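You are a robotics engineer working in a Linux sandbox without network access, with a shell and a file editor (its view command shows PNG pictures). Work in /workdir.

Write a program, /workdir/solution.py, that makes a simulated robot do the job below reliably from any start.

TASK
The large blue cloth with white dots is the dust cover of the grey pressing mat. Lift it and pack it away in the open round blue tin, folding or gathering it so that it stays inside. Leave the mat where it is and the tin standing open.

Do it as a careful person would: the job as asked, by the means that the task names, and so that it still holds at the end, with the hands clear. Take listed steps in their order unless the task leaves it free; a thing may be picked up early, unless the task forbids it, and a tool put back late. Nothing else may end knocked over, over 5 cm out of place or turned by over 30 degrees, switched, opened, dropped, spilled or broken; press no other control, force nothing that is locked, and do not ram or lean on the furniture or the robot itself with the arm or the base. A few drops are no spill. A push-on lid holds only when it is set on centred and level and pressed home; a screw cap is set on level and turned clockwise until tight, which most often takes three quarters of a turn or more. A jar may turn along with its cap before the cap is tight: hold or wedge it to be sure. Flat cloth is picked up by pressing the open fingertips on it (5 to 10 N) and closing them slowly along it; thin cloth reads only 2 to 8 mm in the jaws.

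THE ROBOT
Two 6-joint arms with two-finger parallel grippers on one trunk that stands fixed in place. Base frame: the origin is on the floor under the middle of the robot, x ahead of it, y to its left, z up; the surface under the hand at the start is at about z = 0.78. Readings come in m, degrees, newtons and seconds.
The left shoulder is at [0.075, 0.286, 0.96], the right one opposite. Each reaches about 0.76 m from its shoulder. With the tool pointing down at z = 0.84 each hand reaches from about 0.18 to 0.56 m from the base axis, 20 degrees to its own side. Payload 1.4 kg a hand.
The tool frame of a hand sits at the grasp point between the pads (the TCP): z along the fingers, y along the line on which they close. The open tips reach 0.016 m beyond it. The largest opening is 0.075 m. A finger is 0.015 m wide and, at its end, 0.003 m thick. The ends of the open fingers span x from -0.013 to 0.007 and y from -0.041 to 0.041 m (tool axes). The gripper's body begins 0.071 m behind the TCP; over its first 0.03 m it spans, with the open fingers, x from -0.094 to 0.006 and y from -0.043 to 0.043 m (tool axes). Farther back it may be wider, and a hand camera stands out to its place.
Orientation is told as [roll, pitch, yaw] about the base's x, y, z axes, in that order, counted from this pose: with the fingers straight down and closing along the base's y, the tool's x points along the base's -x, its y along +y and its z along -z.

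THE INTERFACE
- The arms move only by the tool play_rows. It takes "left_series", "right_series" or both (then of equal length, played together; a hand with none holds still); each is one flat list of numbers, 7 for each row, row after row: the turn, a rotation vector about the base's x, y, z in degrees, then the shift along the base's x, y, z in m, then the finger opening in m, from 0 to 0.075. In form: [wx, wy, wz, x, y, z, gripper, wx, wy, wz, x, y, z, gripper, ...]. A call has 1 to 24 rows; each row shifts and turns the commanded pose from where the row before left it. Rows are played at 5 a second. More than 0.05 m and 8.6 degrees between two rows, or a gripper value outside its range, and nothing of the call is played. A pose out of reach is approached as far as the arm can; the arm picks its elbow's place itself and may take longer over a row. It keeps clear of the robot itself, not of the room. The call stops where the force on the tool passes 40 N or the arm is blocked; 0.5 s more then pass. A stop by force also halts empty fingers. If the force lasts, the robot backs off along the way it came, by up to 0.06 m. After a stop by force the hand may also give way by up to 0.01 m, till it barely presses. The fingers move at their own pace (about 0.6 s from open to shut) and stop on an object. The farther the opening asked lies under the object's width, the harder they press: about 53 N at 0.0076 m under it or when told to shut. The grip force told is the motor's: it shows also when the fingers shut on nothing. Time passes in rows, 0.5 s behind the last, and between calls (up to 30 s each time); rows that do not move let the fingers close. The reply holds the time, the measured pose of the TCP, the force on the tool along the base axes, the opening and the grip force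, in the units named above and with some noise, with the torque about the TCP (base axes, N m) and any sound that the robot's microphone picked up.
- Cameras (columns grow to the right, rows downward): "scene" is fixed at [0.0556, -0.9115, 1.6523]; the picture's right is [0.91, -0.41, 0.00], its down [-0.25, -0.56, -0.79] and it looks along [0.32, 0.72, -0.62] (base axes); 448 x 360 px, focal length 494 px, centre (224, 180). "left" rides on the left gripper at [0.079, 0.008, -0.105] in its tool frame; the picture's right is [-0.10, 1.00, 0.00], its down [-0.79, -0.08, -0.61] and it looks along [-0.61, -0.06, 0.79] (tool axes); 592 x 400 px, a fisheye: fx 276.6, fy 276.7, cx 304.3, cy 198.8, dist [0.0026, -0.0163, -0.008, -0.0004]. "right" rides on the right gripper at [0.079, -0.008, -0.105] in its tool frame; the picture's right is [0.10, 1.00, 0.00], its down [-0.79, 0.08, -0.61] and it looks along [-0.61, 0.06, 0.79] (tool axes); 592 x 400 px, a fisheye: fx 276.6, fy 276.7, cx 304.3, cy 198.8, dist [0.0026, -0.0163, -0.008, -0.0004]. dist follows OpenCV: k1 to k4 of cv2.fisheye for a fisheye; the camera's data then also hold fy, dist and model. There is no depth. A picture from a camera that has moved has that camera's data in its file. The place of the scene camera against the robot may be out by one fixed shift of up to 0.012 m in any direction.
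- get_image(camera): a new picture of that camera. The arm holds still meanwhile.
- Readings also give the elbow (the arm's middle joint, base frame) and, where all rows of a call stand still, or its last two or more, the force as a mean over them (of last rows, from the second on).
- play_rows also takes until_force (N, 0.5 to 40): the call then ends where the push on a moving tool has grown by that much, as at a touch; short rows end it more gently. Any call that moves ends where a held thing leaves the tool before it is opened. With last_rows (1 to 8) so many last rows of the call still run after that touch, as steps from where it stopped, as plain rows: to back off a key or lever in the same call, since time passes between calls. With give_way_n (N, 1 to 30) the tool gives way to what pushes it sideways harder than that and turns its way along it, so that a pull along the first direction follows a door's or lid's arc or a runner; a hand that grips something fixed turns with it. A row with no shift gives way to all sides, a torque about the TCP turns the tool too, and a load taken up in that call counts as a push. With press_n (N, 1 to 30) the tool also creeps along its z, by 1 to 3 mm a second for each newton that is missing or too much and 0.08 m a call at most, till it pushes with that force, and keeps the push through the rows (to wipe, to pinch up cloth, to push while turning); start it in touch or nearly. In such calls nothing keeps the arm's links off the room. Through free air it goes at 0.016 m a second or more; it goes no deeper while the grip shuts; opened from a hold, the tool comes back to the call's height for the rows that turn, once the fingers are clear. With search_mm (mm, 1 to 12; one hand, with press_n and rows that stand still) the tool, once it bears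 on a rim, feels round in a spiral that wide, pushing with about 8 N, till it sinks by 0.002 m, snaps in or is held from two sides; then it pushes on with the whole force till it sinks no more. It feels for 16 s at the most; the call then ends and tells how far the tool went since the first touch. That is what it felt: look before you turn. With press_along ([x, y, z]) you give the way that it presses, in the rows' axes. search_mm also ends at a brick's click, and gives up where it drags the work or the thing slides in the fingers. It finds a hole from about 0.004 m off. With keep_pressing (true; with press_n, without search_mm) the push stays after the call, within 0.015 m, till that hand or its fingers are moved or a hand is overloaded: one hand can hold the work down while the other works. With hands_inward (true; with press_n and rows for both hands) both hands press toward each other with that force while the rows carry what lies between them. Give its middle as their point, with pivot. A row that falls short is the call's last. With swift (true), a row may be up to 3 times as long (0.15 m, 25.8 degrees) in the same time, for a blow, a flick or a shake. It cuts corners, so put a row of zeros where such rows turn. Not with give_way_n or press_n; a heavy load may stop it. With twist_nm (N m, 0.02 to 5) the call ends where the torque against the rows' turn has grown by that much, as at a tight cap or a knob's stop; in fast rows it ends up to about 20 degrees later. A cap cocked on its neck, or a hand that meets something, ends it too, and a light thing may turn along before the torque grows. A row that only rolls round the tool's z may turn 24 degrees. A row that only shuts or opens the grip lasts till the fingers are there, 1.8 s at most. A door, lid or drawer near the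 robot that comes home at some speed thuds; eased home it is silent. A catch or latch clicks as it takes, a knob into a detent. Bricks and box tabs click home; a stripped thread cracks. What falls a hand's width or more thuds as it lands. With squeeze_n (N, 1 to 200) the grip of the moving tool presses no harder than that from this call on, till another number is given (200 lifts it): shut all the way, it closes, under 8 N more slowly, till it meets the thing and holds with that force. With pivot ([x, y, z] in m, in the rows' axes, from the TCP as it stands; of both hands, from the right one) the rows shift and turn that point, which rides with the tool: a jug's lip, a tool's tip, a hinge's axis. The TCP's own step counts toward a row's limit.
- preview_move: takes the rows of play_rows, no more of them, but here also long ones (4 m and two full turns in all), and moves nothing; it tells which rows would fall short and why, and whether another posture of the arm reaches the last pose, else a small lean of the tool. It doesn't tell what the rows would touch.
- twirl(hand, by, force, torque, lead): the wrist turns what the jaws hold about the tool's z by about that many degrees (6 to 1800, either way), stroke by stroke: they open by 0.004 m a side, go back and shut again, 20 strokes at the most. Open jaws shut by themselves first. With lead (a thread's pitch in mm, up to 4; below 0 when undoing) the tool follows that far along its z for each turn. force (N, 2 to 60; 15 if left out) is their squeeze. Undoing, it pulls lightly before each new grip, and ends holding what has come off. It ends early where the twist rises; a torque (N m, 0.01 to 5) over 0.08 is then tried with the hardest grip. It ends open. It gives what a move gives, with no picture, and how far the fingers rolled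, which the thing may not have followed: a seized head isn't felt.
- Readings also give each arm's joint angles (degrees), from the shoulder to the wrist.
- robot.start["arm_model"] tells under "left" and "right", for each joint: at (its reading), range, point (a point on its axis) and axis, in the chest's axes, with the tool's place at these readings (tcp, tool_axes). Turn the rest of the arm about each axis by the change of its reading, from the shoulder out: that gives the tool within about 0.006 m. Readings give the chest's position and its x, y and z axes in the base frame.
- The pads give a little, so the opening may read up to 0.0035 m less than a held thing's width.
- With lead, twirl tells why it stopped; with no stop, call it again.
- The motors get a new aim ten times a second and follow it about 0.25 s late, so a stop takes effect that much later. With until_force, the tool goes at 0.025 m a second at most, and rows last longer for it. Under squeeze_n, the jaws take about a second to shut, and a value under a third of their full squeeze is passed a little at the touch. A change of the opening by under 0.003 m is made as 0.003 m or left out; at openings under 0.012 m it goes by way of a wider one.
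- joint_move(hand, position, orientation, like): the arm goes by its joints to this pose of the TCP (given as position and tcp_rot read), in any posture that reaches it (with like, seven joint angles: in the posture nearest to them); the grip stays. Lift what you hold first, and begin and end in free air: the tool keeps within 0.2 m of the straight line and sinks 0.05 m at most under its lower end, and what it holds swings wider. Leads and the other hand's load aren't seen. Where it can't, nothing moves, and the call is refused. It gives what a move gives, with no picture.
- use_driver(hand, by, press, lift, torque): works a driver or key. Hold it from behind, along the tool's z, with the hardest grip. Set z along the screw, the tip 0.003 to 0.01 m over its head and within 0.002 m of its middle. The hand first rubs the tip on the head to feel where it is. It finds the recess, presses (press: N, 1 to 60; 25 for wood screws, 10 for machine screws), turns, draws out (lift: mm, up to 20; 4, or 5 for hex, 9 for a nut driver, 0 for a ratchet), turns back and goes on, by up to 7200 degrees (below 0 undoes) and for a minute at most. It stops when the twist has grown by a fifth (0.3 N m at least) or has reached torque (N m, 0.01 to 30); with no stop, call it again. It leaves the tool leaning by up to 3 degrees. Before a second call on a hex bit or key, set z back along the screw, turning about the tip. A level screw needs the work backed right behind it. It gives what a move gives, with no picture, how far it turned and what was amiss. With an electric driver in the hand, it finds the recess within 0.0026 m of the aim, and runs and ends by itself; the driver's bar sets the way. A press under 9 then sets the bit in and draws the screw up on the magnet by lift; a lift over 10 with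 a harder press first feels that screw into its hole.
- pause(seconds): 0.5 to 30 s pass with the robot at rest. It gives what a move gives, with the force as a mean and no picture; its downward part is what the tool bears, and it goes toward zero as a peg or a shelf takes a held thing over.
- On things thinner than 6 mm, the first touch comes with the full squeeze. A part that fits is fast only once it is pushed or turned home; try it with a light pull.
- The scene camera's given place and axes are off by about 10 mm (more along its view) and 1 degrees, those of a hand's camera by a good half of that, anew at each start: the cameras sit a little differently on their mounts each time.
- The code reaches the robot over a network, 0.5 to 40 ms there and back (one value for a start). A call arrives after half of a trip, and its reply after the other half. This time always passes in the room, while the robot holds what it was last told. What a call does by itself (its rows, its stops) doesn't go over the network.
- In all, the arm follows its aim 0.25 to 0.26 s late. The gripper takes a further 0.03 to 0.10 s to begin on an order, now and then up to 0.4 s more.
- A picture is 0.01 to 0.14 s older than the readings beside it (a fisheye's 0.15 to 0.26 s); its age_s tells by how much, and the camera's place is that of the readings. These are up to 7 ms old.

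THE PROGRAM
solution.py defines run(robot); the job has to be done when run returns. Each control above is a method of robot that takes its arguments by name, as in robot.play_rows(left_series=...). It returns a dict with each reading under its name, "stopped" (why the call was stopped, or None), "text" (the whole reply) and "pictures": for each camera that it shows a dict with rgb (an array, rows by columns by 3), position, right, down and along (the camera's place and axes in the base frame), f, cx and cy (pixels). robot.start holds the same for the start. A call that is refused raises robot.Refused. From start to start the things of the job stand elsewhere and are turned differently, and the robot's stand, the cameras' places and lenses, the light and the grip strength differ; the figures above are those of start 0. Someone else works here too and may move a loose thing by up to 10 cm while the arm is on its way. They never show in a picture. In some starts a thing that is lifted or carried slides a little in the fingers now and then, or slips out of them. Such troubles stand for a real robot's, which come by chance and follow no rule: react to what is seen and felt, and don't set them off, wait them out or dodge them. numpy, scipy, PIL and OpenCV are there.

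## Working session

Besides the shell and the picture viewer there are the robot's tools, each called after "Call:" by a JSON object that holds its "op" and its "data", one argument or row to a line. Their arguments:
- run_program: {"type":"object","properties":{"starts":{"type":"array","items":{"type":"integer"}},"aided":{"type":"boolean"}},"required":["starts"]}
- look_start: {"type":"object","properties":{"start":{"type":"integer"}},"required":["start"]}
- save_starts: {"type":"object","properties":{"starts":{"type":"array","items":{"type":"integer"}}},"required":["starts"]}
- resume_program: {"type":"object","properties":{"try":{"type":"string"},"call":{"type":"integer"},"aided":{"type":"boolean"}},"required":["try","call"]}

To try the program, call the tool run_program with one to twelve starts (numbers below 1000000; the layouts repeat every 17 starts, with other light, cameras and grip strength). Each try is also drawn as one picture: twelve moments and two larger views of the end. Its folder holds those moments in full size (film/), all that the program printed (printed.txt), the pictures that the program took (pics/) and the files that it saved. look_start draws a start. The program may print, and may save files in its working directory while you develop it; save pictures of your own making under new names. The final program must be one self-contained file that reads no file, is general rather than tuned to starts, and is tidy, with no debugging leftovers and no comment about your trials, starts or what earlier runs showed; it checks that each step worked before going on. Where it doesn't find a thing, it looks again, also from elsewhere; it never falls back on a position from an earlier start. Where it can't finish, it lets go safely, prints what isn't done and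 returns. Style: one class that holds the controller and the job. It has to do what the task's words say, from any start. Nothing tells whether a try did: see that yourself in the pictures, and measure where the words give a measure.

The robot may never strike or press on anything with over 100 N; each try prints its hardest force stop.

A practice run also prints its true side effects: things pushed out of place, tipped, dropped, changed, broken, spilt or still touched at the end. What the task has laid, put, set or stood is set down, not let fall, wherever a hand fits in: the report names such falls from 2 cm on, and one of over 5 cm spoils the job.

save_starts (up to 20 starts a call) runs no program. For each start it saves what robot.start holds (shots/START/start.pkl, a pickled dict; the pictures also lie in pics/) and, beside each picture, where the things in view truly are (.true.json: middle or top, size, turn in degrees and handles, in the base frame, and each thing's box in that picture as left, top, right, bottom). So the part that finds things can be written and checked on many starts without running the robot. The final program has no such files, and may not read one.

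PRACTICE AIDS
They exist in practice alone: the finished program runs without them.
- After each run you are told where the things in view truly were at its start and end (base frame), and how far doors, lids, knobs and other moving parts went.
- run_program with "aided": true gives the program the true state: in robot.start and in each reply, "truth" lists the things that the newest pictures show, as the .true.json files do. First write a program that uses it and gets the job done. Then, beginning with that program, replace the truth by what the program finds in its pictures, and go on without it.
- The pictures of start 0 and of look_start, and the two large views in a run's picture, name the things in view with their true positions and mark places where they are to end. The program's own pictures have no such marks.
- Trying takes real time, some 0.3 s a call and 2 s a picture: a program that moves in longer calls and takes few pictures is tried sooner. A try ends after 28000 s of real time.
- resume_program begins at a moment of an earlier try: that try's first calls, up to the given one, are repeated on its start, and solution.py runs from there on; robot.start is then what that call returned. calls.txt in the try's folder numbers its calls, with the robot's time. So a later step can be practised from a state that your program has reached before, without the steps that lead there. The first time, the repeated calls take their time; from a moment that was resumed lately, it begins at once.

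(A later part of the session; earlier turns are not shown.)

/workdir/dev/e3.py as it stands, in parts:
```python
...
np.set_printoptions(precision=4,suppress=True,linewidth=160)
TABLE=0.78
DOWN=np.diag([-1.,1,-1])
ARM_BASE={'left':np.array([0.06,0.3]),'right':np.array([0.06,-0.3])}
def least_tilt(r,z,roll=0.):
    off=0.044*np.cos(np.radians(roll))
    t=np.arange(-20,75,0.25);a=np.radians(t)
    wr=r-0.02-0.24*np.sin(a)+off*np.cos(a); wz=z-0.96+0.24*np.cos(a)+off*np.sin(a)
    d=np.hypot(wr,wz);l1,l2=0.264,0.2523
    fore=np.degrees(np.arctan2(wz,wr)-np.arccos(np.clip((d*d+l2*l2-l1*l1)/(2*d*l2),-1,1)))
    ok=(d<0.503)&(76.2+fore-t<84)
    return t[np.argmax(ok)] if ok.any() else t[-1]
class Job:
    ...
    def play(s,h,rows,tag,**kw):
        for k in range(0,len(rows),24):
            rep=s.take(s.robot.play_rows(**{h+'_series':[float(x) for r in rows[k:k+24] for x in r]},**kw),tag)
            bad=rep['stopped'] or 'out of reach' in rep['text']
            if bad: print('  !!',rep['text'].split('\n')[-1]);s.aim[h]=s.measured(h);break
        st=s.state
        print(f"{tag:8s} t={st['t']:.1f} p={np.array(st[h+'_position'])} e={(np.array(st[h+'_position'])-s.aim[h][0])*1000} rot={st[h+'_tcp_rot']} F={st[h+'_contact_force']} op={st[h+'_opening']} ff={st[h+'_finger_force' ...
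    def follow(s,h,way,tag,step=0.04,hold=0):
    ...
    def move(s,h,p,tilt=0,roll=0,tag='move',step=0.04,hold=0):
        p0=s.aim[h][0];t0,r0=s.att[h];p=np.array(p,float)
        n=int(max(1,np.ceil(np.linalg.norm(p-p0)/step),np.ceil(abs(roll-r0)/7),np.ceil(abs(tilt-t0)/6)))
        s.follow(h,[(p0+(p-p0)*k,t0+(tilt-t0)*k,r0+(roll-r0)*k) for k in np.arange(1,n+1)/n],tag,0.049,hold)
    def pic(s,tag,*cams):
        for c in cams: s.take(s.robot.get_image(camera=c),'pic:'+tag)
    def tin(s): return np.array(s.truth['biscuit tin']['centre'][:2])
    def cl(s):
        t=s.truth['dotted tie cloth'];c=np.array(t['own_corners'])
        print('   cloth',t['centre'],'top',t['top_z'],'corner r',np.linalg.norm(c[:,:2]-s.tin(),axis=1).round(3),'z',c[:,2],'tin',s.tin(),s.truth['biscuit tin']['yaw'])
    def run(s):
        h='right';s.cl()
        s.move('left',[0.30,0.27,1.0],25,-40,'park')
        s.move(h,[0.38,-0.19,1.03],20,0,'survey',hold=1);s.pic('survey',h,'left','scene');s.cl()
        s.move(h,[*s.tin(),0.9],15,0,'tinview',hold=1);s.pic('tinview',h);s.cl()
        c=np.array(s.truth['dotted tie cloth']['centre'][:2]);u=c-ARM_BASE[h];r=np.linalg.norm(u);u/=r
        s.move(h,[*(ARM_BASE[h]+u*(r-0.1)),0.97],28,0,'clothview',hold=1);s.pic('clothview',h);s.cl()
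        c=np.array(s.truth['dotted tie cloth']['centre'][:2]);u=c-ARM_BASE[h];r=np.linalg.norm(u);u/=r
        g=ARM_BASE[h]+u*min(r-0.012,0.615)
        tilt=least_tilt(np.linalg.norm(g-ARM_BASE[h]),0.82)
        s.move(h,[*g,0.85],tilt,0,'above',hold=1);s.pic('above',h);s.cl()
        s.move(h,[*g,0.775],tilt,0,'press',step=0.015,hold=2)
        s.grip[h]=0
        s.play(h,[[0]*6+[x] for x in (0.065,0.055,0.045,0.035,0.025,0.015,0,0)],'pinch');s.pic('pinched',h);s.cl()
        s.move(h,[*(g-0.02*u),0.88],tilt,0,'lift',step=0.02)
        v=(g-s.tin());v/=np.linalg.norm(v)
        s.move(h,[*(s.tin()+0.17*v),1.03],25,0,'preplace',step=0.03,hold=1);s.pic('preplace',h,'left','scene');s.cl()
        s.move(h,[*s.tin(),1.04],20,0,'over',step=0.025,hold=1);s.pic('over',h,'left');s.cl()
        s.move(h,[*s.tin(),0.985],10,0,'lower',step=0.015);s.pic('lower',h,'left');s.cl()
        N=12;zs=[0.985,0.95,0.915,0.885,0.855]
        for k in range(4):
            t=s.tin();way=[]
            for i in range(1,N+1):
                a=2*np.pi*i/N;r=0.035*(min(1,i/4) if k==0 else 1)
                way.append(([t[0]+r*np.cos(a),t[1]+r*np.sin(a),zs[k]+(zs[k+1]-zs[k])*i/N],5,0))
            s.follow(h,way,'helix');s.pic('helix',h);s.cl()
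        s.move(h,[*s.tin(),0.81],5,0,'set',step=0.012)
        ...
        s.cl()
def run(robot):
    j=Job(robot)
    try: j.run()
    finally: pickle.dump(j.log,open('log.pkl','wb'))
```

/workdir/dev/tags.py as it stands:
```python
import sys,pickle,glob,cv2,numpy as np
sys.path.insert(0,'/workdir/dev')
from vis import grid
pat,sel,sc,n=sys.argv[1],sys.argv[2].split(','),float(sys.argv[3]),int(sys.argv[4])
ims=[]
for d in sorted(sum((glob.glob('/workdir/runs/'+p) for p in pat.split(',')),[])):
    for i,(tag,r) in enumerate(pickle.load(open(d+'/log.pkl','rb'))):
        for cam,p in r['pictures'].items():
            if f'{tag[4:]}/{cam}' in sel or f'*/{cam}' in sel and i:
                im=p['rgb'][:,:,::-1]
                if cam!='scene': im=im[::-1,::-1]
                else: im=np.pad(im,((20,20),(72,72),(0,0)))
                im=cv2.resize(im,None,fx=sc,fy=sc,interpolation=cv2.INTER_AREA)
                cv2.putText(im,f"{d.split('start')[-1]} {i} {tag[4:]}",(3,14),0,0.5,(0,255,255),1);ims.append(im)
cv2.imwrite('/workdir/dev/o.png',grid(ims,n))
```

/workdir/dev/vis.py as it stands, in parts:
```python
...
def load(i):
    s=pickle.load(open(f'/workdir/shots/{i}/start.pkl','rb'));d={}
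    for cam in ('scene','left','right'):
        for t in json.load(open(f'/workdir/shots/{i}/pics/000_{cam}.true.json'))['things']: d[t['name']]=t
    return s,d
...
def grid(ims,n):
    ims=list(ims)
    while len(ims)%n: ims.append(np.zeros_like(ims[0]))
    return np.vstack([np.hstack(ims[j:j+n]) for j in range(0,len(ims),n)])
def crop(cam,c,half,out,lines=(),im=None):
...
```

View /workdir/dev/o.png

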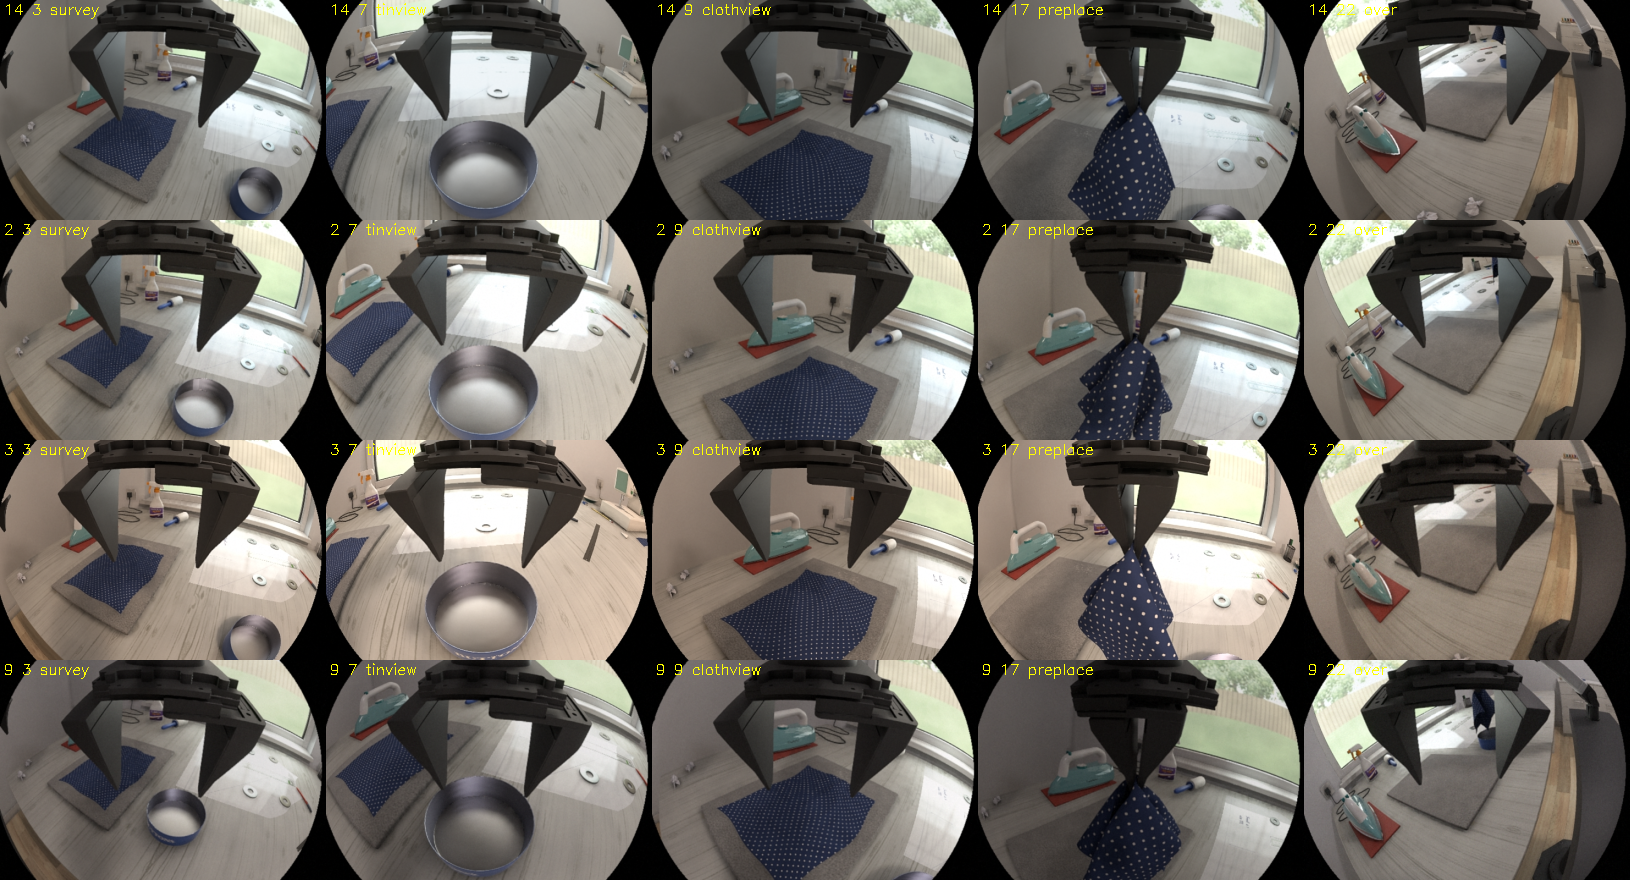

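```bash
cd /workdir; python3 dev/tags.py '006*' lower/right,helix/right,final/right 0.4 8; python3 - <<'E'
import pickle
for tag,r in pickle.load(open('/workdir/runs/006_start9/log.pkl','rb')):
    if tag in('preplace','over','lower','helix','up','survey'): print(tag,r['right_joint angles'],r['right_ft_torque'])
E
```

```text
survey [19.3, 6.9, 0.0, 86.2, 67.5, 90.3, 0.0] [0.01, 0.03, 0.02]
preplace [30.1, 42.5, 0.0, 40.7, 58.1, 89.8, -0.2] [0.01, 0.08, 0.01]
over [13.8, 38.0, 0.0, 40.5, 78.1, 89.7, -0.4] [0.08, -0.33, 0.05]
lower [13.8, 44.7, 0.0, 39.6, 76.8, 89.8, -0.4] [0.15, -0.67, 0.06]
helix [12.6, 49.2, 0.0, 40.3, 75.2, 90.0, -0.2] [-0.02, 0.05, 0.07]
helix [12.9, 53.0, 0.0, 41.5, 74.6, 90.0, -0.1] [0.0, 0.13, 0.06]
helix [12.8, 56.2, 0.0, 41.6, 72.5, 90.1, -0.1] [0.02, 0.01, 0.07]
helix [12.6, 59.3, 0.0, 42.0, 70.5, 90.1, -0.4] [-0.01, -0.08, 0.01]
up [13.7, 50.0, 0.0, 44.9, 76.6, 90.0, -0.2] [0.1, -0.42, 0.02]
```

View /workdir/dev/o.png

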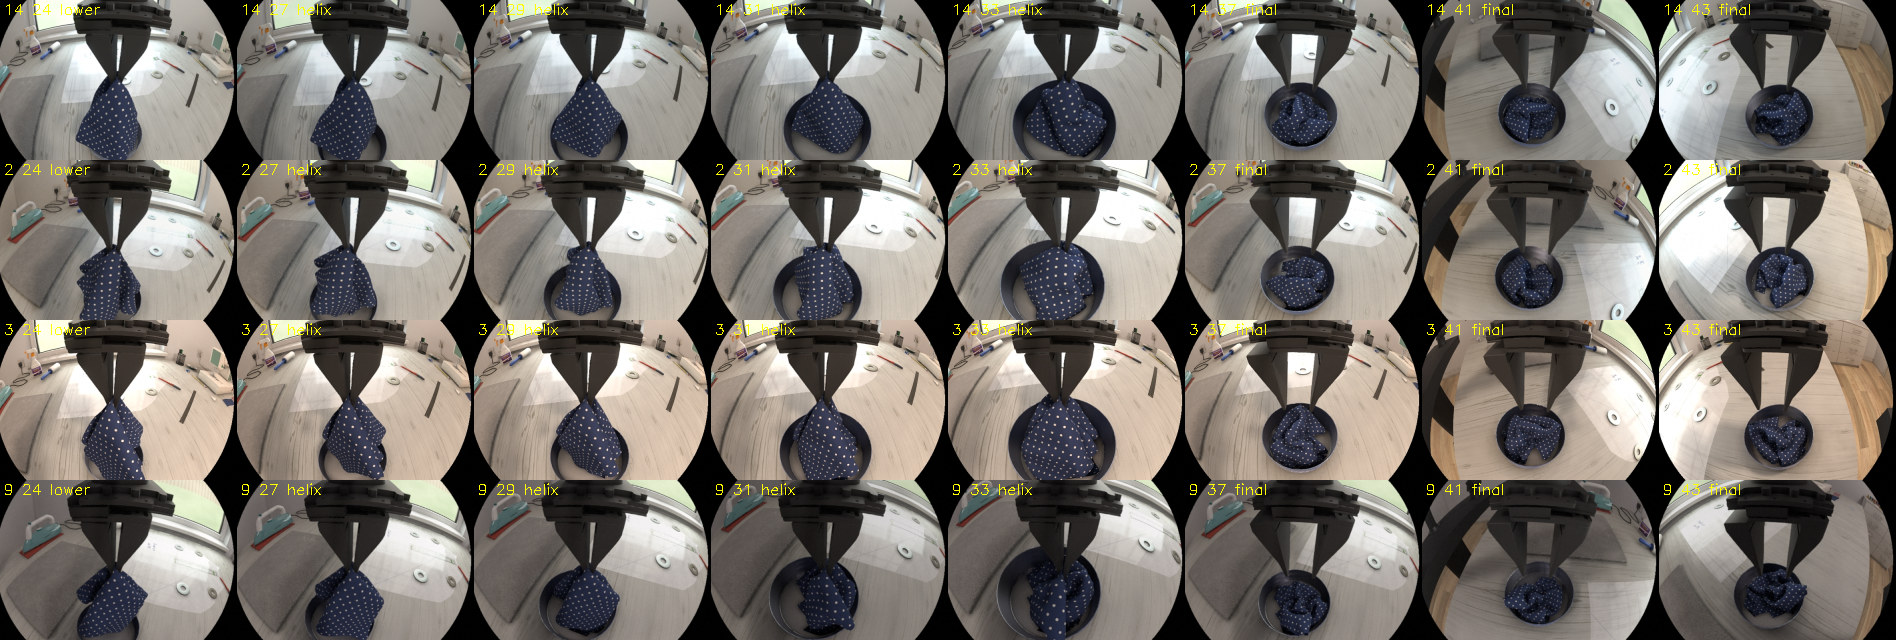

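```bash
cd /workdir; python3 - <<'E'
s=open('dev/e3.py').read()
s=s.replace("76.2+fore-t<84","76.2+fore-t<76")
s=s.replace("TABLE=0.78\n","TABLE=0.78\nimport builtins\nLOG=[]\ndef print(*a): LOG.append(' '.join(str(x) for x in a))\n")
s=s.replace("finally: pickle.dump(j.log,open('log.pkl','wb'))","finally: pickle.dump(j.log,open('log.pkl','wb'));open('dbg.txt','w').write('\\n'.join(LOG)+'\\n')")
s=s.replace("s.move('left',[0.30,0.27,1.0],25,-40,'park')","d=s.tin()-ARM_BASE['left'];s.move('left',[*(ARM_BASE['left']+0.28*d/np.linalg.norm(d)),1.05],50,0,'park')")
s=s.replace("s.pic('tinview',h);","s.pic('tinview',h);")
s=s.replace("(0.065,0.055,0.045,0.035,0.025,0.015,0,0)","(0.06,0.045,0.03,0.015,0)")
s=s.replace("s.pic('over',h,'left')","s.pic('over','left','scene')").replace("s.pic('lower',h,'left')","s.pic('lower','left')")
a=s.index("        N=12;zs");b=s.index("def run(robot)")
s=s[:a]+'''        N=12;zs=[0.985,0.95,0.915,0.885,0.855,0.83,0.812];rs=[0,0.035,0.035,0.035,0.035,0.03,0.025]
        for k in range(6):
            t=s.tin();way=[]
            for i in range(1,N+1):
                a=2*np.pi*i/N+np.pi;r=0.035*min(1,i/4) if k==0 else rs[k]+(rs[k+1]-rs[k])*i/N
                way.append(([t[0]+r*np.cos(a),t[1]+r*np.sin(a),zs[k]+(zs[k+1]-zs[k])*i/N],5,0))
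            s.follow(h,way,'helix');s.pic('helix',h)
            if k in (1,3): s.pic('helix','left')
            s.cl()
        s.grip[h]=0.025;s.play(h,[[0]*6+[0.025]]*1,'open')
        s.move(h,[*s.tin(),0.915],10,0,'up',step=0.025,hold=1);s.pic('final',h,'left','scene');s.cl()
        s.grip[h]=0.06
        for roll in (0,70):
            s.move(h,[*s.tin(),0.88],5,roll,'roll')
            s.move(h,[*s.tin(),0.80],5,roll,'pat',step=0.02,hold=1)
            s.move(h,[*s.tin(),0.915],5,roll,'up',hold=1);s.pic('final',h,'left');s.cl()
'''+s[b:]
open('dev/e4.py','w').write(s)
E
cp dev/e4.py solution.py
```

```text
(no output)
```

Call:
{"op": "run_program", "data": {
  "starts": [0,1,4,5,6,7,8,10,12,13,15,16],
  "aided": true
}}

```text
start 0: the program ran to its end; ended at 59 s after 53 calls; force stops 0; side effects: none; picture: runs/007_start0/film.png
truly, at the start (base frame, m): dotted tie cloth middle [0.525, 0.077, 0.793], its own corners [[0.375, 0.194, 0.793], [0.379, -0.029, 0.793], [0.659, -0.028, 0.793], [0.656, 0.194, 0.796]], 100% lying open; biscuit tin middle [0.44, -0.302, 0.805], turned 94.0 degrees; pressing mat middle [0.54, 0.08, 0.786], turned -90.0 degrees; paper ball middle [0.275, 0.39, 0.792], turned -38.0 degrees
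truly, at the end (base frame, m): dotted tie cloth middle [0.426, -0.305, 0.797], its own corners [[0.417, -0.332, 0.791], [0.381, -0.281, 0.784], [0.443, -0.36, 0.789], [0.471, -0.298, 0.784]], 19% lying open; biscuit tin middle [0.44, -0.302, 0.805], turned 94.0 degrees; steel washer middle [0.669, -0.39, 0.782], turned 120.0 degrees; steel washer middle [0.689, -0.556, 0.782], turned 50.0 degrees; pressing mat middle [0.54, 0.08, 0.786], turned -90.0 degrees; paper pattern middle [0.837, -0.373, 0.78], its own corners [[0.922, -0.692, 0.786], [1.094, -0.133, 0.78], [0.57, -0.144, 0.78], [0.774, -0.704, 0.78]], 100% lying open
truly, parts that move: iron heat dial turns from 0 (shut) to 270 (open) degrees: 0 at the start, 0 to 0 on the way, 0 at the end

start 1: the program ran to its end; ended at 58 s after 53 calls; force stops 0; side effects: none; picture: runs/007_start1/film.png
truly, at the start (base frame, m): dotted tie cloth middle [0.574, 0.027, 0.793], its own corners [[0.425, 0.144, 0.793], [0.429, -0.079, 0.793], [0.709, -0.078, 0.793], [0.705, 0.144, 0.796]], 100% lying open; biscuit tin middle [0.457, -0.3, 0.805], turned 66.0 degrees; paper ball middle [0.325, 0.34, 0.792], turned -38.0 degrees; pressing mat middle [0.59, 0.03, 0.786], turned -90.0 degrees; paper ball middle [0.396, 0.412, 0.789], turned -83.0 degrees
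truly, at the end (base frame, m): dotted tie cloth middle [0.433, -0.295, 0.798], its own corners [[0.447, -0.238, 0.796], [0.404, -0.298, 0.784], [0.427, -0.338, 0.785], [0.474, -0.272, 0.785]], 16% lying open; biscuit tin middle [0.457, -0.3, 0.805], turned 66.0 degrees; steel washer middle [0.719, -0.44, 0.782], turned 120.0 degrees; paper ball middle [0.325, 0.34, 0.792], turned -38.0 degrees; pressing mat middle [0.59, 0.03, 0.786], turned -90.0 degrees; steel washer middle [0.739, -0.606, 0.782], turned 50.0 degrees; paper ball middle [0.396, 0.412, 0.789], turned -83.0 degrees
truly, parts that move: iron heat dial turns from 0 (shut) to 270 (open) degrees: 0 at the start, 0 to 0 on the way, 0 at the end

start 4: the program ran to its end; ended at 58 s after 53 calls; force stops 0; side effects: none; picture: runs/007_start4/film.png
truly, at the start (base frame, m): dotted tie cloth middle [0.574, 0.027, 0.793], its own corners [[0.425, 0.144, 0.793], [0.429, -0.079, 0.793], [0.709, -0.078, 0.793], [0.705, 0.144, 0.796]], 100% lying open; biscuit tin middle [0.509, -0.251, 0.805], turned -9.0 degrees; paper ball middle [0.325, 0.34, 0.792], turned -38.0 degrees; pressing mat middle [0.59, 0.03, 0.786], turned -90.0 degrees; paper ball middle [0.396, 0.412, 0.789], turned -83.0 degrees
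truly, at the end (base frame, m): dotted tie cloth middle [0.489, -0.256, 0.797], its own corners [[0.446, -0.25, 0.785], [0.489, -0.294, 0.785], [0.491, -0.285, 0.785], [0.528, -0.233, 0.789]], 16% lying open; biscuit tin middle [0.509, -0.251, 0.805], turned -9.0 degrees; steel washer middle [0.719, -0.44, 0.782], turned 120.0 degrees; pressing mat middle [0.59, 0.03, 0.786], turned -90.0 degrees; paper ball middle [0.325, 0.34, 0.792], turned -38.0 degrees; paper pattern middle [0.887, -0.423, 0.78], its own corners [[0.972, -0.742, 0.786], [1.144, -0.183, 0.78], [0.62, -0.194, 0.78], [0.824, -0.754, 0.78]], 100% lying open; paper ball middle [0.396, 0.412, 0.789], turned -83.0 degrees
truly, parts that move: iron heat dial turns from 0 (shut) to 270 (open) degrees: 0 at the start, 0 to 0 on the way, 0 at the end

start 5: the program ran to its end; ended at 55 s after 53 calls; force stops 0; side effects: none; picture: runs/007_start5/film.png
truly, at the start (base frame, m): dotted tie cloth middle [0.524, 0.027, 0.793], its own corners [[0.375, 0.144, 0.793], [0.379, -0.079, 0.793], [0.659, -0.078, 0.793], [0.655, 0.144, 0.796]], 100% lying open; biscuit tin middle [0.428, -0.312, 0.805], turned 103.0 degrees; paper ball middle [0.275, 0.34, 0.792], turned -38.0 degrees; paper ball middle [0.346, 0.412, 0.789], turned -83.0 degrees; pressing mat middle [0.54, 0.03, 0.786], turned -90.0 degrees; iron heat dial middle [0.695, 0.32, 0.865], turned to 0.0 degrees (shut 0.0, open 270.0); iron middle [0.68, 0.32, 0.862], turned 0.0 degrees; silicone iron rest middle [0.68, 0.32, 0.783], turned -90.0 degrees
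truly, at the end (base frame, m): dotted tie cloth middle [0.407, -0.314, 0.8], its own corners [[0.369, -0.327, 0.809], [0.361, -0.357, 0.8], [0.407, -0.371, 0.803], [0.413, -0.289, 0.785]], 17% lying open; biscuit tin middle [0.428, -0.312, 0.805], turned 103.0 degrees; steel washer middle [0.669, -0.44, 0.782], turned 120.0 degrees; paper ball middle [0.275, 0.34, 0.792], turned -38.0 degrees; pressing mat middle [0.54, 0.03, 0.786], turned -90.0 degrees; steel washer middle [0.689, -0.606, 0.782], turned 50.0 degrees; paper ball middle [0.346, 0.412, 0.789], turned -83.0 degrees; paper pattern middle [0.837, -0.423, 0.78], its own corners [[0.922, -0.742, 0.786], [1.094, -0.183, 0.78], [0.57, -0.194, 0.78], [0.774, -0.754, 0.78]], 100% lying open
truly, parts that move: iron heat dial turns from 0 (shut) to 270 (open) degrees: 0 at the start, 0 to 0 on the way, 0 at the end

start 6: the program ran to its end; ended at 58 s after 53 calls; force stops 0; side effects: none; picture: runs/007_start6/film.png
truly, at the start (base frame, m): dotted tie cloth middle [0.574, 0.027, 0.793], its own corners [[0.425, 0.144, 0.793], [0.429, -0.079, 0.793], [0.709, -0.078, 0.793], [0.705, 0.144, 0.796]], 100% lying open; biscuit tin middle [0.516, -0.251, 0.805], turned 55.0 degrees; paper ball middle [0.325, 0.34, 0.792], turned -38.0 degrees; pressing mat middle [0.59, 0.03, 0.786], turned -90.0 degrees; paper ball middle [0.396, 0.412, 0.789], turned -83.0 degrees
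truly, at the end (base frame, m): dotted tie cloth middle [0.5, -0.259, 0.797], its own corners [[0.469, -0.211, 0.784], [0.489, -0.283, 0.786], [0.47, -0.256, 0.785], [0.524, -0.265, 0.785]], 18% lying open; biscuit tin middle [0.516, -0.251, 0.805], turned 55.0 degrees; steel washer middle [0.719, -0.44, 0.782], turned 120.0 degrees; pressing mat middle [0.59, 0.03, 0.786], turned -90.0 degrees; paper pattern middle [0.887, -0.423, 0.78], its own corners [[0.972, -0.742, 0.786], [1.144, -0.183, 0.78], [0.62, -0.194, 0.78], [0.824, -0.754, 0.78]], 100% lying open
truly, parts that move: iron heat dial turns from 0 (shut) to 270 (open) degrees: 0 at the start, 0 to 0 on the way, 0 at the end

start 7: the program ran to its end; ended at 59 s after 53 calls; force stops 0; side effects: none; picture: runs/007_start7/film.png
truly, at the start (base frame, m): dotted tie cloth middle [0.574, 0.027, 0.793], its own corners [[0.425, 0.144, 0.793], [0.429, -0.079, 0.793], [0.709, -0.078, 0.793], [0.705, 0.144, 0.796]], 100% lying open; biscuit tin middle [0.539, -0.36, 0.805], turned 79.0 degrees; paper ball middle [0.325, 0.34, 0.792], turned -38.0 degrees; paper ball middle [0.396, 0.412, 0.789], turned -83.0 degrees; pressing mat middle [0.59, 0.03, 0.786], turned -90.0 degrees
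truly, at the end (base frame, m): dotted tie cloth middle [0.526, -0.366, 0.797], its own corners [[0.556, -0.387, 0.785], [0.514, -0.379, 0.784], [0.508, -0.366, 0.785], [0.58, -0.311, 0.787]], 20% lying open; biscuit tin middle [0.539, -0.36, 0.805], turned 79.0 degrees; steel washer middle [0.719, -0.44, 0.782], turned 120.0 degrees; steel washer middle [0.739, -0.606, 0.782], turned 50.0 degrees; paper ball middle [0.325, 0.34, 0.792], turned -38.0 degrees; paper pattern middle [0.887, -0.423, 0.78], its own corners [[0.972, -0.742, 0.786], [1.144, -0.183, 0.78], [0.62, -0.194, 0.78], [0.824, -0.754, 0.78]], 100% lying open; pressing mat middle [0.59, 0.03, 0.786], turned -90.0 degrees; quilting ruler middle [0.89, -0.55, 0.782], turned 91.0 degrees; steel ruler middle [0.629, -0.778, 0.78], turned 127.0 degrees
truly, parts that move: iron heat dial turns from 0 (shut) to 270 (open) degrees: 0 at the start, 0 to 0 on the way, 0 at the end

start 8: the program ran to its end; ended at 59 s after 53 calls; force stops 0; side effects: none; picture: runs/007_start8/film.png
truly, at the start (base frame, m): dotted tie cloth middle [0.574, 0.027, 0.793], its own corners [[0.425, 0.144, 0.793], [0.429, -0.079, 0.793], [0.709, -0.078, 0.793], [0.705, 0.144, 0.796]], 100% lying open; biscuit tin middle [0.441, -0.316, 0.805], turned 0.0 degrees; paper ball middle [0.325, 0.34, 0.792], turned -38.0 degrees; pressing mat middle [0.59, 0.03, 0.786], turned -90.0 degrees; paper ball middle [0.396, 0.412, 0.789], turned -83.0 degrees
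truly, at the end (base frame, m): dotted tie cloth middle [0.423, -0.322, 0.797], its own corners [[0.389, -0.303, 0.799], [0.395, -0.359, 0.805], [0.392, -0.355, 0.804], [0.439, -0.278, 0.79]], 17% lying open; biscuit tin middle [0.441, -0.316, 0.805], turned 0.0 degrees; steel washer middle [0.719, -0.44, 0.782], turned 120.0 degrees; pressing mat middle [0.59, 0.03, 0.786], turned -90.0 degrees; paper ball middle [0.325, 0.34, 0.792], turned -38.0 degrees; steel washer middle [0.739, -0.606, 0.782], turned 50.0 degrees
truly, parts that move: iron heat dial turns from 0 (shut) to 270 (open) degrees: 0 at the start, 0 to 0 on the way, 0 at the end

start 10: the program ran to its end; ended at 55 s after 53 calls; force stops 0; side effects: none; picture: runs/007_start10/film.png
truly, at the start (base frame, m): dotted tie cloth middle [0.525, 0.077, 0.793], its own corners [[0.375, 0.194, 0.793], [0.379, -0.029, 0.793], [0.659, -0.028, 0.793], [0.656, 0.194, 0.796]], 100% lying open; biscuit tin middle [0.429, -0.336, 0.805], turned -163.0 degrees; paper ball middle [0.275, 0.39, 0.792], turned -38.0 degrees; paper ball middle [0.346, 0.462, 0.789], turned -83.0 degrees; pressing mat middle [0.54, 0.08, 0.786], turned -90.0 degrees; iron heat dial middle [0.695, 0.37, 0.865], turned to 0.0 degrees (shut 0.0, open 270.0); iron middle [0.68, 0.37, 0.862], turned 0.0 degrees; silicone iron rest middle [0.68, 0.37, 0.783], turned -90.0 degrees
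truly, at the end (base frame, m): dotted tie cloth middle [0.409, -0.335, 0.797], its own corners [[0.381, -0.302, 0.802], [0.414, -0.358, 0.787], [0.378, -0.328, 0.787], [0.465, -0.32, 0.791]], 16% lying open; biscuit tin middle [0.429, -0.336, 0.805], turned -163.0 degrees; steel washer middle [0.669, -0.39, 0.782], turned 120.0 degrees; steel washer middle [0.689, -0.556, 0.782], turned 50.0 degrees; paper ball middle [0.275, 0.39, 0.792], turned -38.0 degrees; pressing mat middle [0.54, 0.08, 0.786], turned -90.0 degrees; paper pattern middle [0.837, -0.373, 0.78], its own corners [[0.922, -0.692, 0.786], [1.094, -0.133, 0.78], [0.57, -0.144, 0.78], [0.774, -0.704, 0.78]], 100% lying open; steel ruler middle [0.579, -0.728, 0.78], turned 127.0 degrees
truly, parts that move: iron heat dial turns from 0 (shut) to 270 (open) degrees: 0 at the start, 0 to 0 on the way, 0 at the end

start 12: the program ran to its end; ended at 70 s after 53 calls; force stops 0; side effects: none; picture: runs/007_start12/film.png
truly, at the start (base frame, m): dotted tie cloth middle [0.575, 0.077, 0.793], its own corners [[0.425, 0.194, 0.793], [0.429, -0.029, 0.793], [0.709, -0.028, 0.793], [0.706, 0.194, 0.796]], 100% lying open; biscuit tin middle [0.51, -0.213, 0.805], turned 158.0 degrees; paper ball middle [0.325, 0.39, 0.792], turned -38.0 degrees; pressing mat middle [0.59, 0.08, 0.786], turned -90.0 degrees
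truly, at the end (base frame, m): dotted tie cloth middle [0.487, -0.215, 0.797], its own corners [[0.464, -0.256, 0.786], [0.453, -0.211, 0.785], [0.49, -0.265, 0.784], [0.515, -0.174, 0.785]], 16% lying open; biscuit tin middle [0.51, -0.213, 0.805], turned 158.0 degrees; steel washer middle [0.719, -0.39, 0.782], turned 120.0 degrees; pressing mat middle [0.59, 0.08, 0.786], turned -90.0 degrees; paper ball middle [0.325, 0.39, 0.792], turned -38.0 degrees; paper pattern middle [0.887, -0.373, 0.78], its own corners [[0.972, -0.692, 0.786], [1.144, -0.133, 0.78], [0.62, -0.144, 0.78], [0.824, -0.704, 0.78]], 100% lying open
truly, parts that move: iron heat dial turns from 0 (shut) to 270 (open) degrees: 0 at the start, 0 to 0 on the way, 0 at the end

start 13: the program ran to its end; ended at 60 s after 53 calls; force stops 0; side effects: none; picture: runs/007_start13/film.png
truly, at the start (base frame, m): dotted tie cloth middle [0.574, -0.023, 0.793], its own corners [[0.425, 0.094, 0.793], [0.429, -0.129, 0.793], [0.709, -0.128, 0.793], [0.705, 0.094, 0.796]], 100% lying open; biscuit tin middle [0.426, -0.399, 0.805], turned 15.0 degrees; paper ball middle [0.325, 0.29, 0.792], turned -38.0 degrees; paper ball middle [0.395, 0.362, 0.789], turned -83.0 degrees
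truly, at the end (base frame, m): dotted tie cloth middle [0.408, -0.399, 0.797], its own corners [[0.377, -0.359, 0.802], [0.37, -0.39, 0.786], [0.412, -0.38, 0.785], [0.456, -0.391, 0.785]], 16% lying open; biscuit tin middle [0.426, -0.399, 0.805], turned 15.0 degrees; steel washer middle [0.719, -0.49, 0.782], turned 120.0 degrees; paper ball middle [0.325, 0.29, 0.792], turned -38.0 degrees; steel washer middle [0.739, -0.656, 0.782], turned 50.0 degrees; pressing mat middle [0.59, -0.02, 0.786], turned -90.0 degrees; paper ball middle [0.395, 0.362, 0.789], turned -83.0 degrees
truly, parts that move: iron heat dial turns from 0 (shut) to 270 (open) degrees: 0 at the start, 0 to 0 on the way, 0 at the end

start 15: the program ran to its end; ended at 60 s after 53 calls; force stops 0; side effects: none; picture: runs/007_start15/film.png
truly, at the start (base frame, m): dotted tie cloth middle [0.524, 0.027, 0.793], its own corners [[0.375, 0.144, 0.793], [0.379, -0.079, 0.793], [0.659, -0.078, 0.793], [0.655, 0.144, 0.796]], 100% lying open; biscuit tin middle [0.459, -0.356, 0.805], turned -1.0 degrees; paper ball middle [0.275, 0.34, 0.792], turned -38.0 degrees; paper ball middle [0.346, 0.412, 0.789], turned -83.0 degrees; iron heat dial middle [0.695, 0.32, 0.865], turned to 0.0 degrees (shut 0.0, open 270.0); pressing mat middle [0.54, 0.03, 0.786], turned -90.0 degrees; iron middle [0.68, 0.32, 0.862], turned 0.0 degrees; silicone iron rest middle [0.68, 0.32, 0.783], turned -90.0 degrees
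truly, at the end (base frame, m): dotted tie cloth middle [0.448, -0.341, 0.8], its own corners [[0.397, -0.369, 0.785], [0.444, -0.374, 0.792], [0.466, -0.377, 0.785], [0.52, -0.303, 0.786]], 19% lying open; biscuit tin middle [0.459, -0.356, 0.805], turned -1.0 degrees; steel washer middle [0.669, -0.44, 0.782], turned 120.0 degrees; steel washer middle [0.689, -0.606, 0.782], turned 50.0 degrees; paper ball middle [0.275, 0.34, 0.792], turned -38.0 degrees; paper pattern middle [0.837, -0.423, 0.78], its own corners [[0.922, -0.742, 0.786], [1.094, -0.183, 0.78], [0.57, -0.194, 0.78], [0.774, -0.754, 0.78]], 100% lying open; pressing mat middle [0.54, 0.03, 0.786], turned -90.0 degrees; paper ball middle [0.346, 0.412, 0.789], turned -83.0 degrees; quilting ruler middle [0.84, -0.55, 0.782], turned 91.0 degrees
truly, parts that move: iron heat dial turns from 0 (shut) to 270 (open) degrees: 0 at the start, 0 to 0 on the way, 0 at the end

start 16: the program ran to its end; ended at 58 s after 53 calls; force stops 0; side effects: none; picture: runs/007_start16/film.png
truly, at the start (base frame, m): dotted tie cloth middle [0.575, 0.077, 0.793], its own corners [[0.425, 0.194, 0.793], [0.429, -0.029, 0.793], [0.709, -0.028, 0.793], [0.706, 0.194, 0.796]], 100% lying open; biscuit tin middle [0.455, -0.251, 0.805], turned -80.0 degrees; pressing mat middle [0.59, 0.08, 0.786], turned -90.0 degrees; paper ball middle [0.325, 0.39, 0.792], turned -38.0 degrees
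truly, at the end (base frame, m): dotted tie cloth middle [0.445, -0.255, 0.797], its own corners [[0.4, -0.236, 0.788], [0.422, -0.305, 0.784], [0.411, -0.297, 0.785], [0.452, -0.198, 0.788]], 18% lying open; biscuit tin middle [0.455, -0.251, 0.805], turned -80.0 degrees; steel washer middle [0.719, -0.39, 0.782], turned 120.0 degrees; pressing mat middle [0.59, 0.08, 0.786], turned -90.0 degrees; paper ball middle [0.325, 0.39, 0.792], turned -38.0 degrees; steel washer middle [0.739, -0.556, 0.782], turned 50.0 degrees
truly, parts that move: iron heat dial turns from 0 (shut) to 270 (open) degrees: 0 at the start, 0 to 0 on the way, 0 at the end
```

```bash
cd /workdir; for d in runs/007*; do echo $d $(grep -c '!!' $d/dbg.txt) $(grep '^pinch' $d/dbg.txt | sed 's/.*op=/op=/') $(grep '^over' $d/dbg.txt | sed 's/.*op=/op=/') tops $(grep cloth.*top $d/dbg.txt | tail -4 | sed 's/.*top \([0-9.]*\).*/\1/'); done
```

```text
runs/007_start0 0 op=0.0068 ff=11.4 op=0.0065 ff=9.9 tops 0.833 0.837 0.839 0.827
runs/007_start1 0 op=0.0065 ff=9.9 op=0.0058 ff=8.1 tops 0.836 0.84 0.84 0.835
runs/007_start10 0 op=0.0021 ff=51.4 op=0.0021 ff=50.7 tops 0.82 0.832 0.835 0.824
runs/007_start12 0 op=0.0063 ff=8.1 op=0.0022 ff=50.9 tops 0.826 0.835 0.835 0.825
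runs/007_start13 0 op=0.0042 ff=9.0 op=0.0021 ff=59.6 tops 0.825 0.831 0.831 0.824
runs/007_start15 0 op=0.0059 ff=6.7 op=0.0022 ff=52.9 tops 0.838 0.84 0.835 0.837
runs/007_start16 0 op=0.0057 ff=7.6 op=0.0022 ff=56.1 tops 0.825 0.839 0.838 0.824
runs/007_start4 0 op=0.0058 ff=9.1 op=0.0051 ff=5.2 tops 0.832 0.839 0.839 0.832
runs/007_start5 0 op=0.0021 ff=55.8 op=0.0021 ff=56.1 tops 0.844 0.844 0.843 0.843
runs/007_start6 0 op=0.0055 ff=10.6 op=0.0021 ff=54.8 tops 0.829 0.839 0.839 0.825
runs/007_start7 0 op=0.0019 ff=58.0 op=0.0019 ff=57.5 tops 0.824 0.832 0.832 0.828
runs/007_start8 0 op=0.0057 ff=11.1 op=0.0021 ff=54.2 tops 0.829 0.839 0.838 0.828
```

```bash
cd /workdir; cat > dev/fin.py <<'E'
import sys,pickle,glob,cv2,numpy as np
sys.path.insert(0,'/workdir/dev')
from vis import *
ims=[[],[]]
for d in sorted(glob.glob('/workdir/runs/'+sys.argv[1])):
    L=pickle.load(open(d+'/log.pkl','rb'))
    for k,(cam,half) in enumerate((('right',110),('left',60))):
        tag,r=[x for x in L if cam in x[1]['pictures']][-1]
        t=r['truth']['biscuit tin']['centre']
        o=crop(r['pictures'][cam],t,half,220)[::-1,::-1]
        o=(255*(o/255.)**0.7).astype(np.uint8).copy()
        cv2.putText(o,f"{d.split('start')[-1]} {r['truth']['dotted tie cloth']['top_z']}",(3,14),0,0.5,(0,0,255),1);ims[k].append(o)
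cv2.imwrite('/workdir/dev/o.png',grid(ims[0]+ims[1],6))
E
python3 dev/fin.py '007*'
```

```text
(no output)
```

View /workdir/dev/o.png

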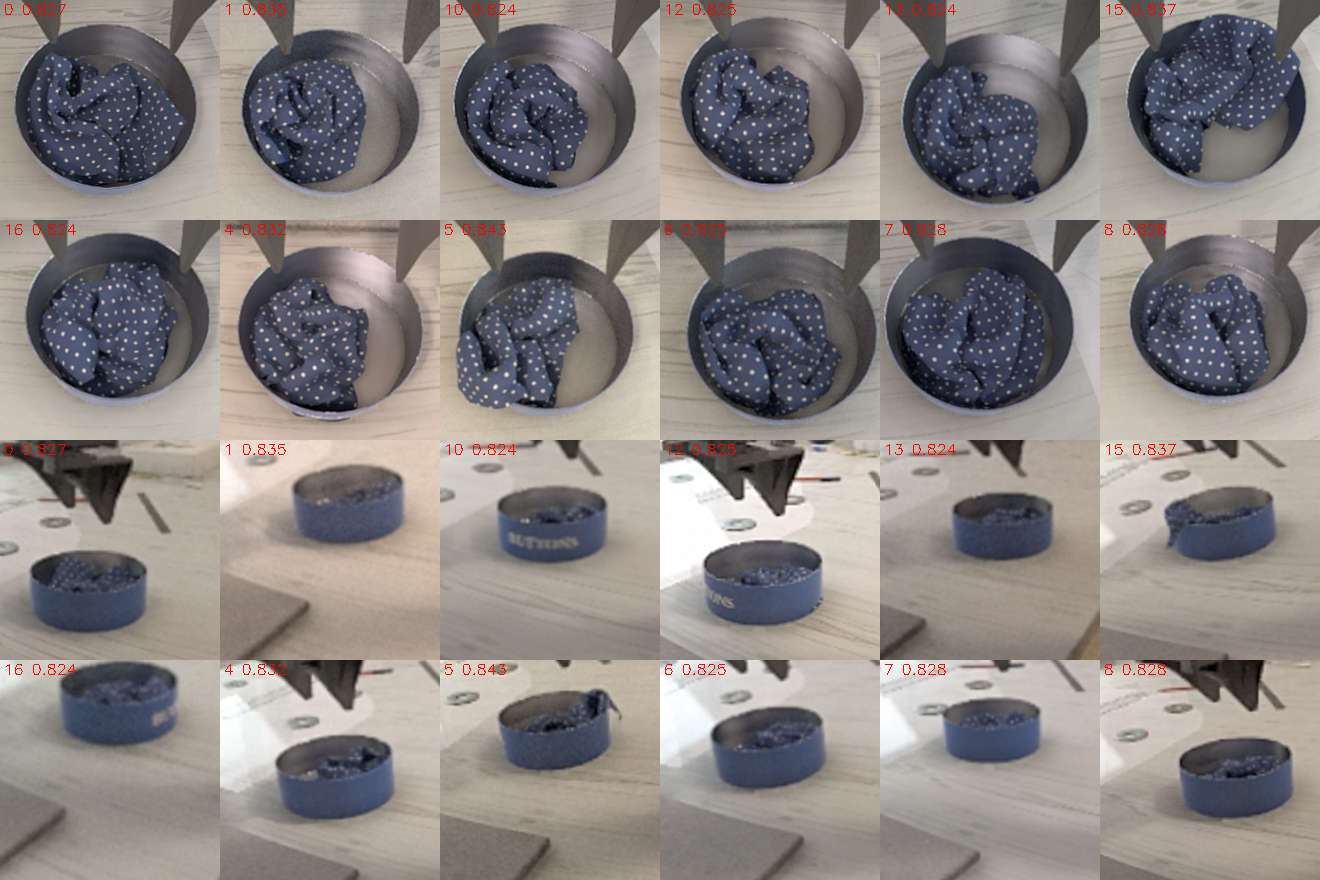

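```bash
cd /workdir; python3 - <<'E'
import pickle,numpy as np,glob
np.set_printoptions(precision=3,suppress=True,linewidth=200)
for s in (5,15):
    last=None
    for tag,r in pickle.load(open(f'runs/007_start{s}/log.pkl','rb')):
        if tag in('pic:over','pic:lower','pic:helix'):
            t=r['truth'];c=np.array(t['dotted tie cloth']['own_corners']);c[:,:2]-=t['biscuit tin']['centre'][:2]
            if last is not None and (c==last).all(): continue
            last=c
            print(s,tag,np.array(r['right_position'])-np.r_[t['biscuit tin']['centre'][:2],0],*[f"({np.hypot(*p[:2]):.3f} {np.degrees(np.arctan2(p[1],p[0])):4.0f} {p[2]:.3f})" for p in c])
for d in sorted(glob.glob('runs/007*')):
    for tag,r in pickle.load(open(d+'/log.pkl','rb')):
        if tag in('pic:lower',):
            t=r['truth'];c=np.array(t['dotted tie cloth']['own_corners']);c[:,:2]-=t['biscuit tin']['centre'][:2]
            print(d[-7:],np.array(t['dotted tie cloth']['centre'])-np.r_[t['biscuit tin']['centre'][:2],0],*[f"({np.hypot(*p[:2]):.3f} {np.degrees(np.arctan2(p[1],p[0])):4.0f} {p[2]:.3f})" for p in c])
E
python3 dev/tags.py '007_start5,007_start15' preplace/left,over/left,lower/left,helix/left 0.55 5
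```

```text
5 pic:over [ 0.005 -0.     1.039] (0.023   61 0.874) (0.076 -166 0.900) (0.060  -34 0.899) (0.053   75 0.910)
5 pic:over [ 0.005 -0.     1.039] (0.022   60 0.874) (0.075 -167 0.900) (0.060  -33 0.899) (0.052   75 0.910)
5 pic:lower [-0.     0.     0.988] (0.029  108 0.823) (0.084 -170 0.853) (0.049  -63 0.844) (0.052   78 0.854)
5 pic:helix [-0.035  0.001  0.952] (0.043  121 0.791) (0.124 -171 0.820) (0.052 -125 0.805) (0.075   95 0.827)
5 pic:helix [-0.036 -0.002  0.913] (0.035   68 0.784) (0.098  175 0.780) (0.023  167 0.785) (0.059   11 0.800)
5 pic:helix [-0.036 -0.002  0.913] (0.036   69 0.784) (0.098  175 0.780) (0.023  167 0.785) (0.059   11 0.800)
5 pic:helix [-0.034  0.002  0.883] (0.032 -154 0.787) (0.068 -172 0.785) (0.048 -142 0.785) (0.034   30 0.784)
5 pic:helix [-0.034  0.004  0.854] (0.058 -163 0.787) (0.067 -163 0.787) (0.061 -117 0.792) (0.032   36 0.785)
5 pic:helix [-0.029  0.003  0.829] (0.063 -170 0.795) (0.084 -162 0.805) (0.063 -108 0.797) (0.032   74 0.785)
5 pic:helix [-0.024  0.002  0.81 ] (0.061 -168 0.809) (0.086 -150 0.804) (0.064 -109 0.803) (0.024  123 0.785)
15 pic:over [0.001 0.004 1.039] (0.052  140 0.867) (0.039 -156 0.910) (0.030   15 0.883) (0.066  -10 0.878)
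15 pic:over [0.001 0.004 1.039] (0.051  142 0.866) (0.040 -153 0.910) (0.030   14 0.883) (0.069   -8 0.879)
15 pic:lower [0.001 0.001 0.987] (0.063  149 0.821) (0.049 -152 0.864) (0.016   45 0.830) (0.074  -16 0.826)
15 pic:helix [-0.035  0.001  0.949] (0.061  131 0.784) (0.090 -163 0.830) (0.037  169 0.791) (0.081   18 0.807)
15 pic:helix [-0.035  0.002  0.913] (0.064  109 0.787) (0.046 -175 0.797) (0.035 -127 0.789) (0.072   -5 0.781)
15 pic:helix [-0.035  0.002  0.913] (0.064  109 0.787) (0.045 -175 0.797) (0.035 -127 0.789) (0.072   -5 0.781)
15 pic:helix [-0.034 -0.001  0.882] (0.064  148 0.786) (0.037 -107 0.787) (0.024  -92 0.787) (0.083   -8 0.781)
15 pic:helix [-0.035  0.     0.852] (0.063  175 0.785) (0.031 -119 0.792) (0.020  -99 0.787) (0.082    3 0.782)
15 pic:helix [-0.031  0.001  0.827] (0.064 -179 0.785) (0.029 -125 0.796) (0.033  -88 0.787) (0.081   14 0.781)
15 pic:helix [-0.023  0.003  0.811] (0.063 -170 0.784) (0.026 -137 0.793) (0.022  -90 0.788) (0.081   42 0.782)
_start0 [ 0.001 -0.003  0.922] (0.057 -179 0.825) (0.047  152 0.857) (0.044 -110 0.843) (0.064   44 0.846)
_start1 [-0.002  0.     0.896] (0.025   85 0.817) (0.036  152 0.810) (0.039 -103 0.803) (0.054   47 0.830)
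start10 [-0.008  0.     0.916] (0.060  115 0.837) (0.069 -140 0.853) (0.022  100 0.832) (0.058    5 0.831)
start12 [-0.007  0.005  0.915] (0.055  174 0.830) (0.070  150 0.865) (0.029 -108 0.829) (0.055   88 0.829)
start13 [-0.003  0.001  0.913] (0.050   90 0.826) (0.072 -173 0.849) (0.029   34 0.829) (0.060  -11 0.829)
start15 [-0.004  0.002  0.913] (0.063  149 0.821) (0.049 -152 0.864) (0.016   45 0.830) (0.074  -16 0.826)
start16 [-0.004  0.001  0.914] (0.044  142 0.814) (0.051 -147 0.864) (0.025 -132 0.841) (0.054   78 0.827)
_start4 [0.    0.002 0.922] (0.062  107 0.833) (0.045 -130 0.867) (0.031  -94 0.840) (0.061   49 0.836)
_start5 [0.    0.003 0.92 ] (0.029  108 0.823) (0.084 -170 0.853) (0.049  -63 0.844) (0.052   78 0.854)
_start6 [-0.002 -0.002  0.914] (0.053  144 0.815) (0.046 -110 0.860) (0.024   52 0.840) (0.047    0 0.822)
_start7 [ 0.004 -0.001  0.901] (0.017   50 0.827) (0.049 -125 0.809) (0.023  -59 0.807) (0.063   67 0.854)
_start8 [0.    0.002 0.912] (0.046   95 0.814) (0.040 -134 0.857) (0.039 -117 0.842) (0.056   71 0.828)
```

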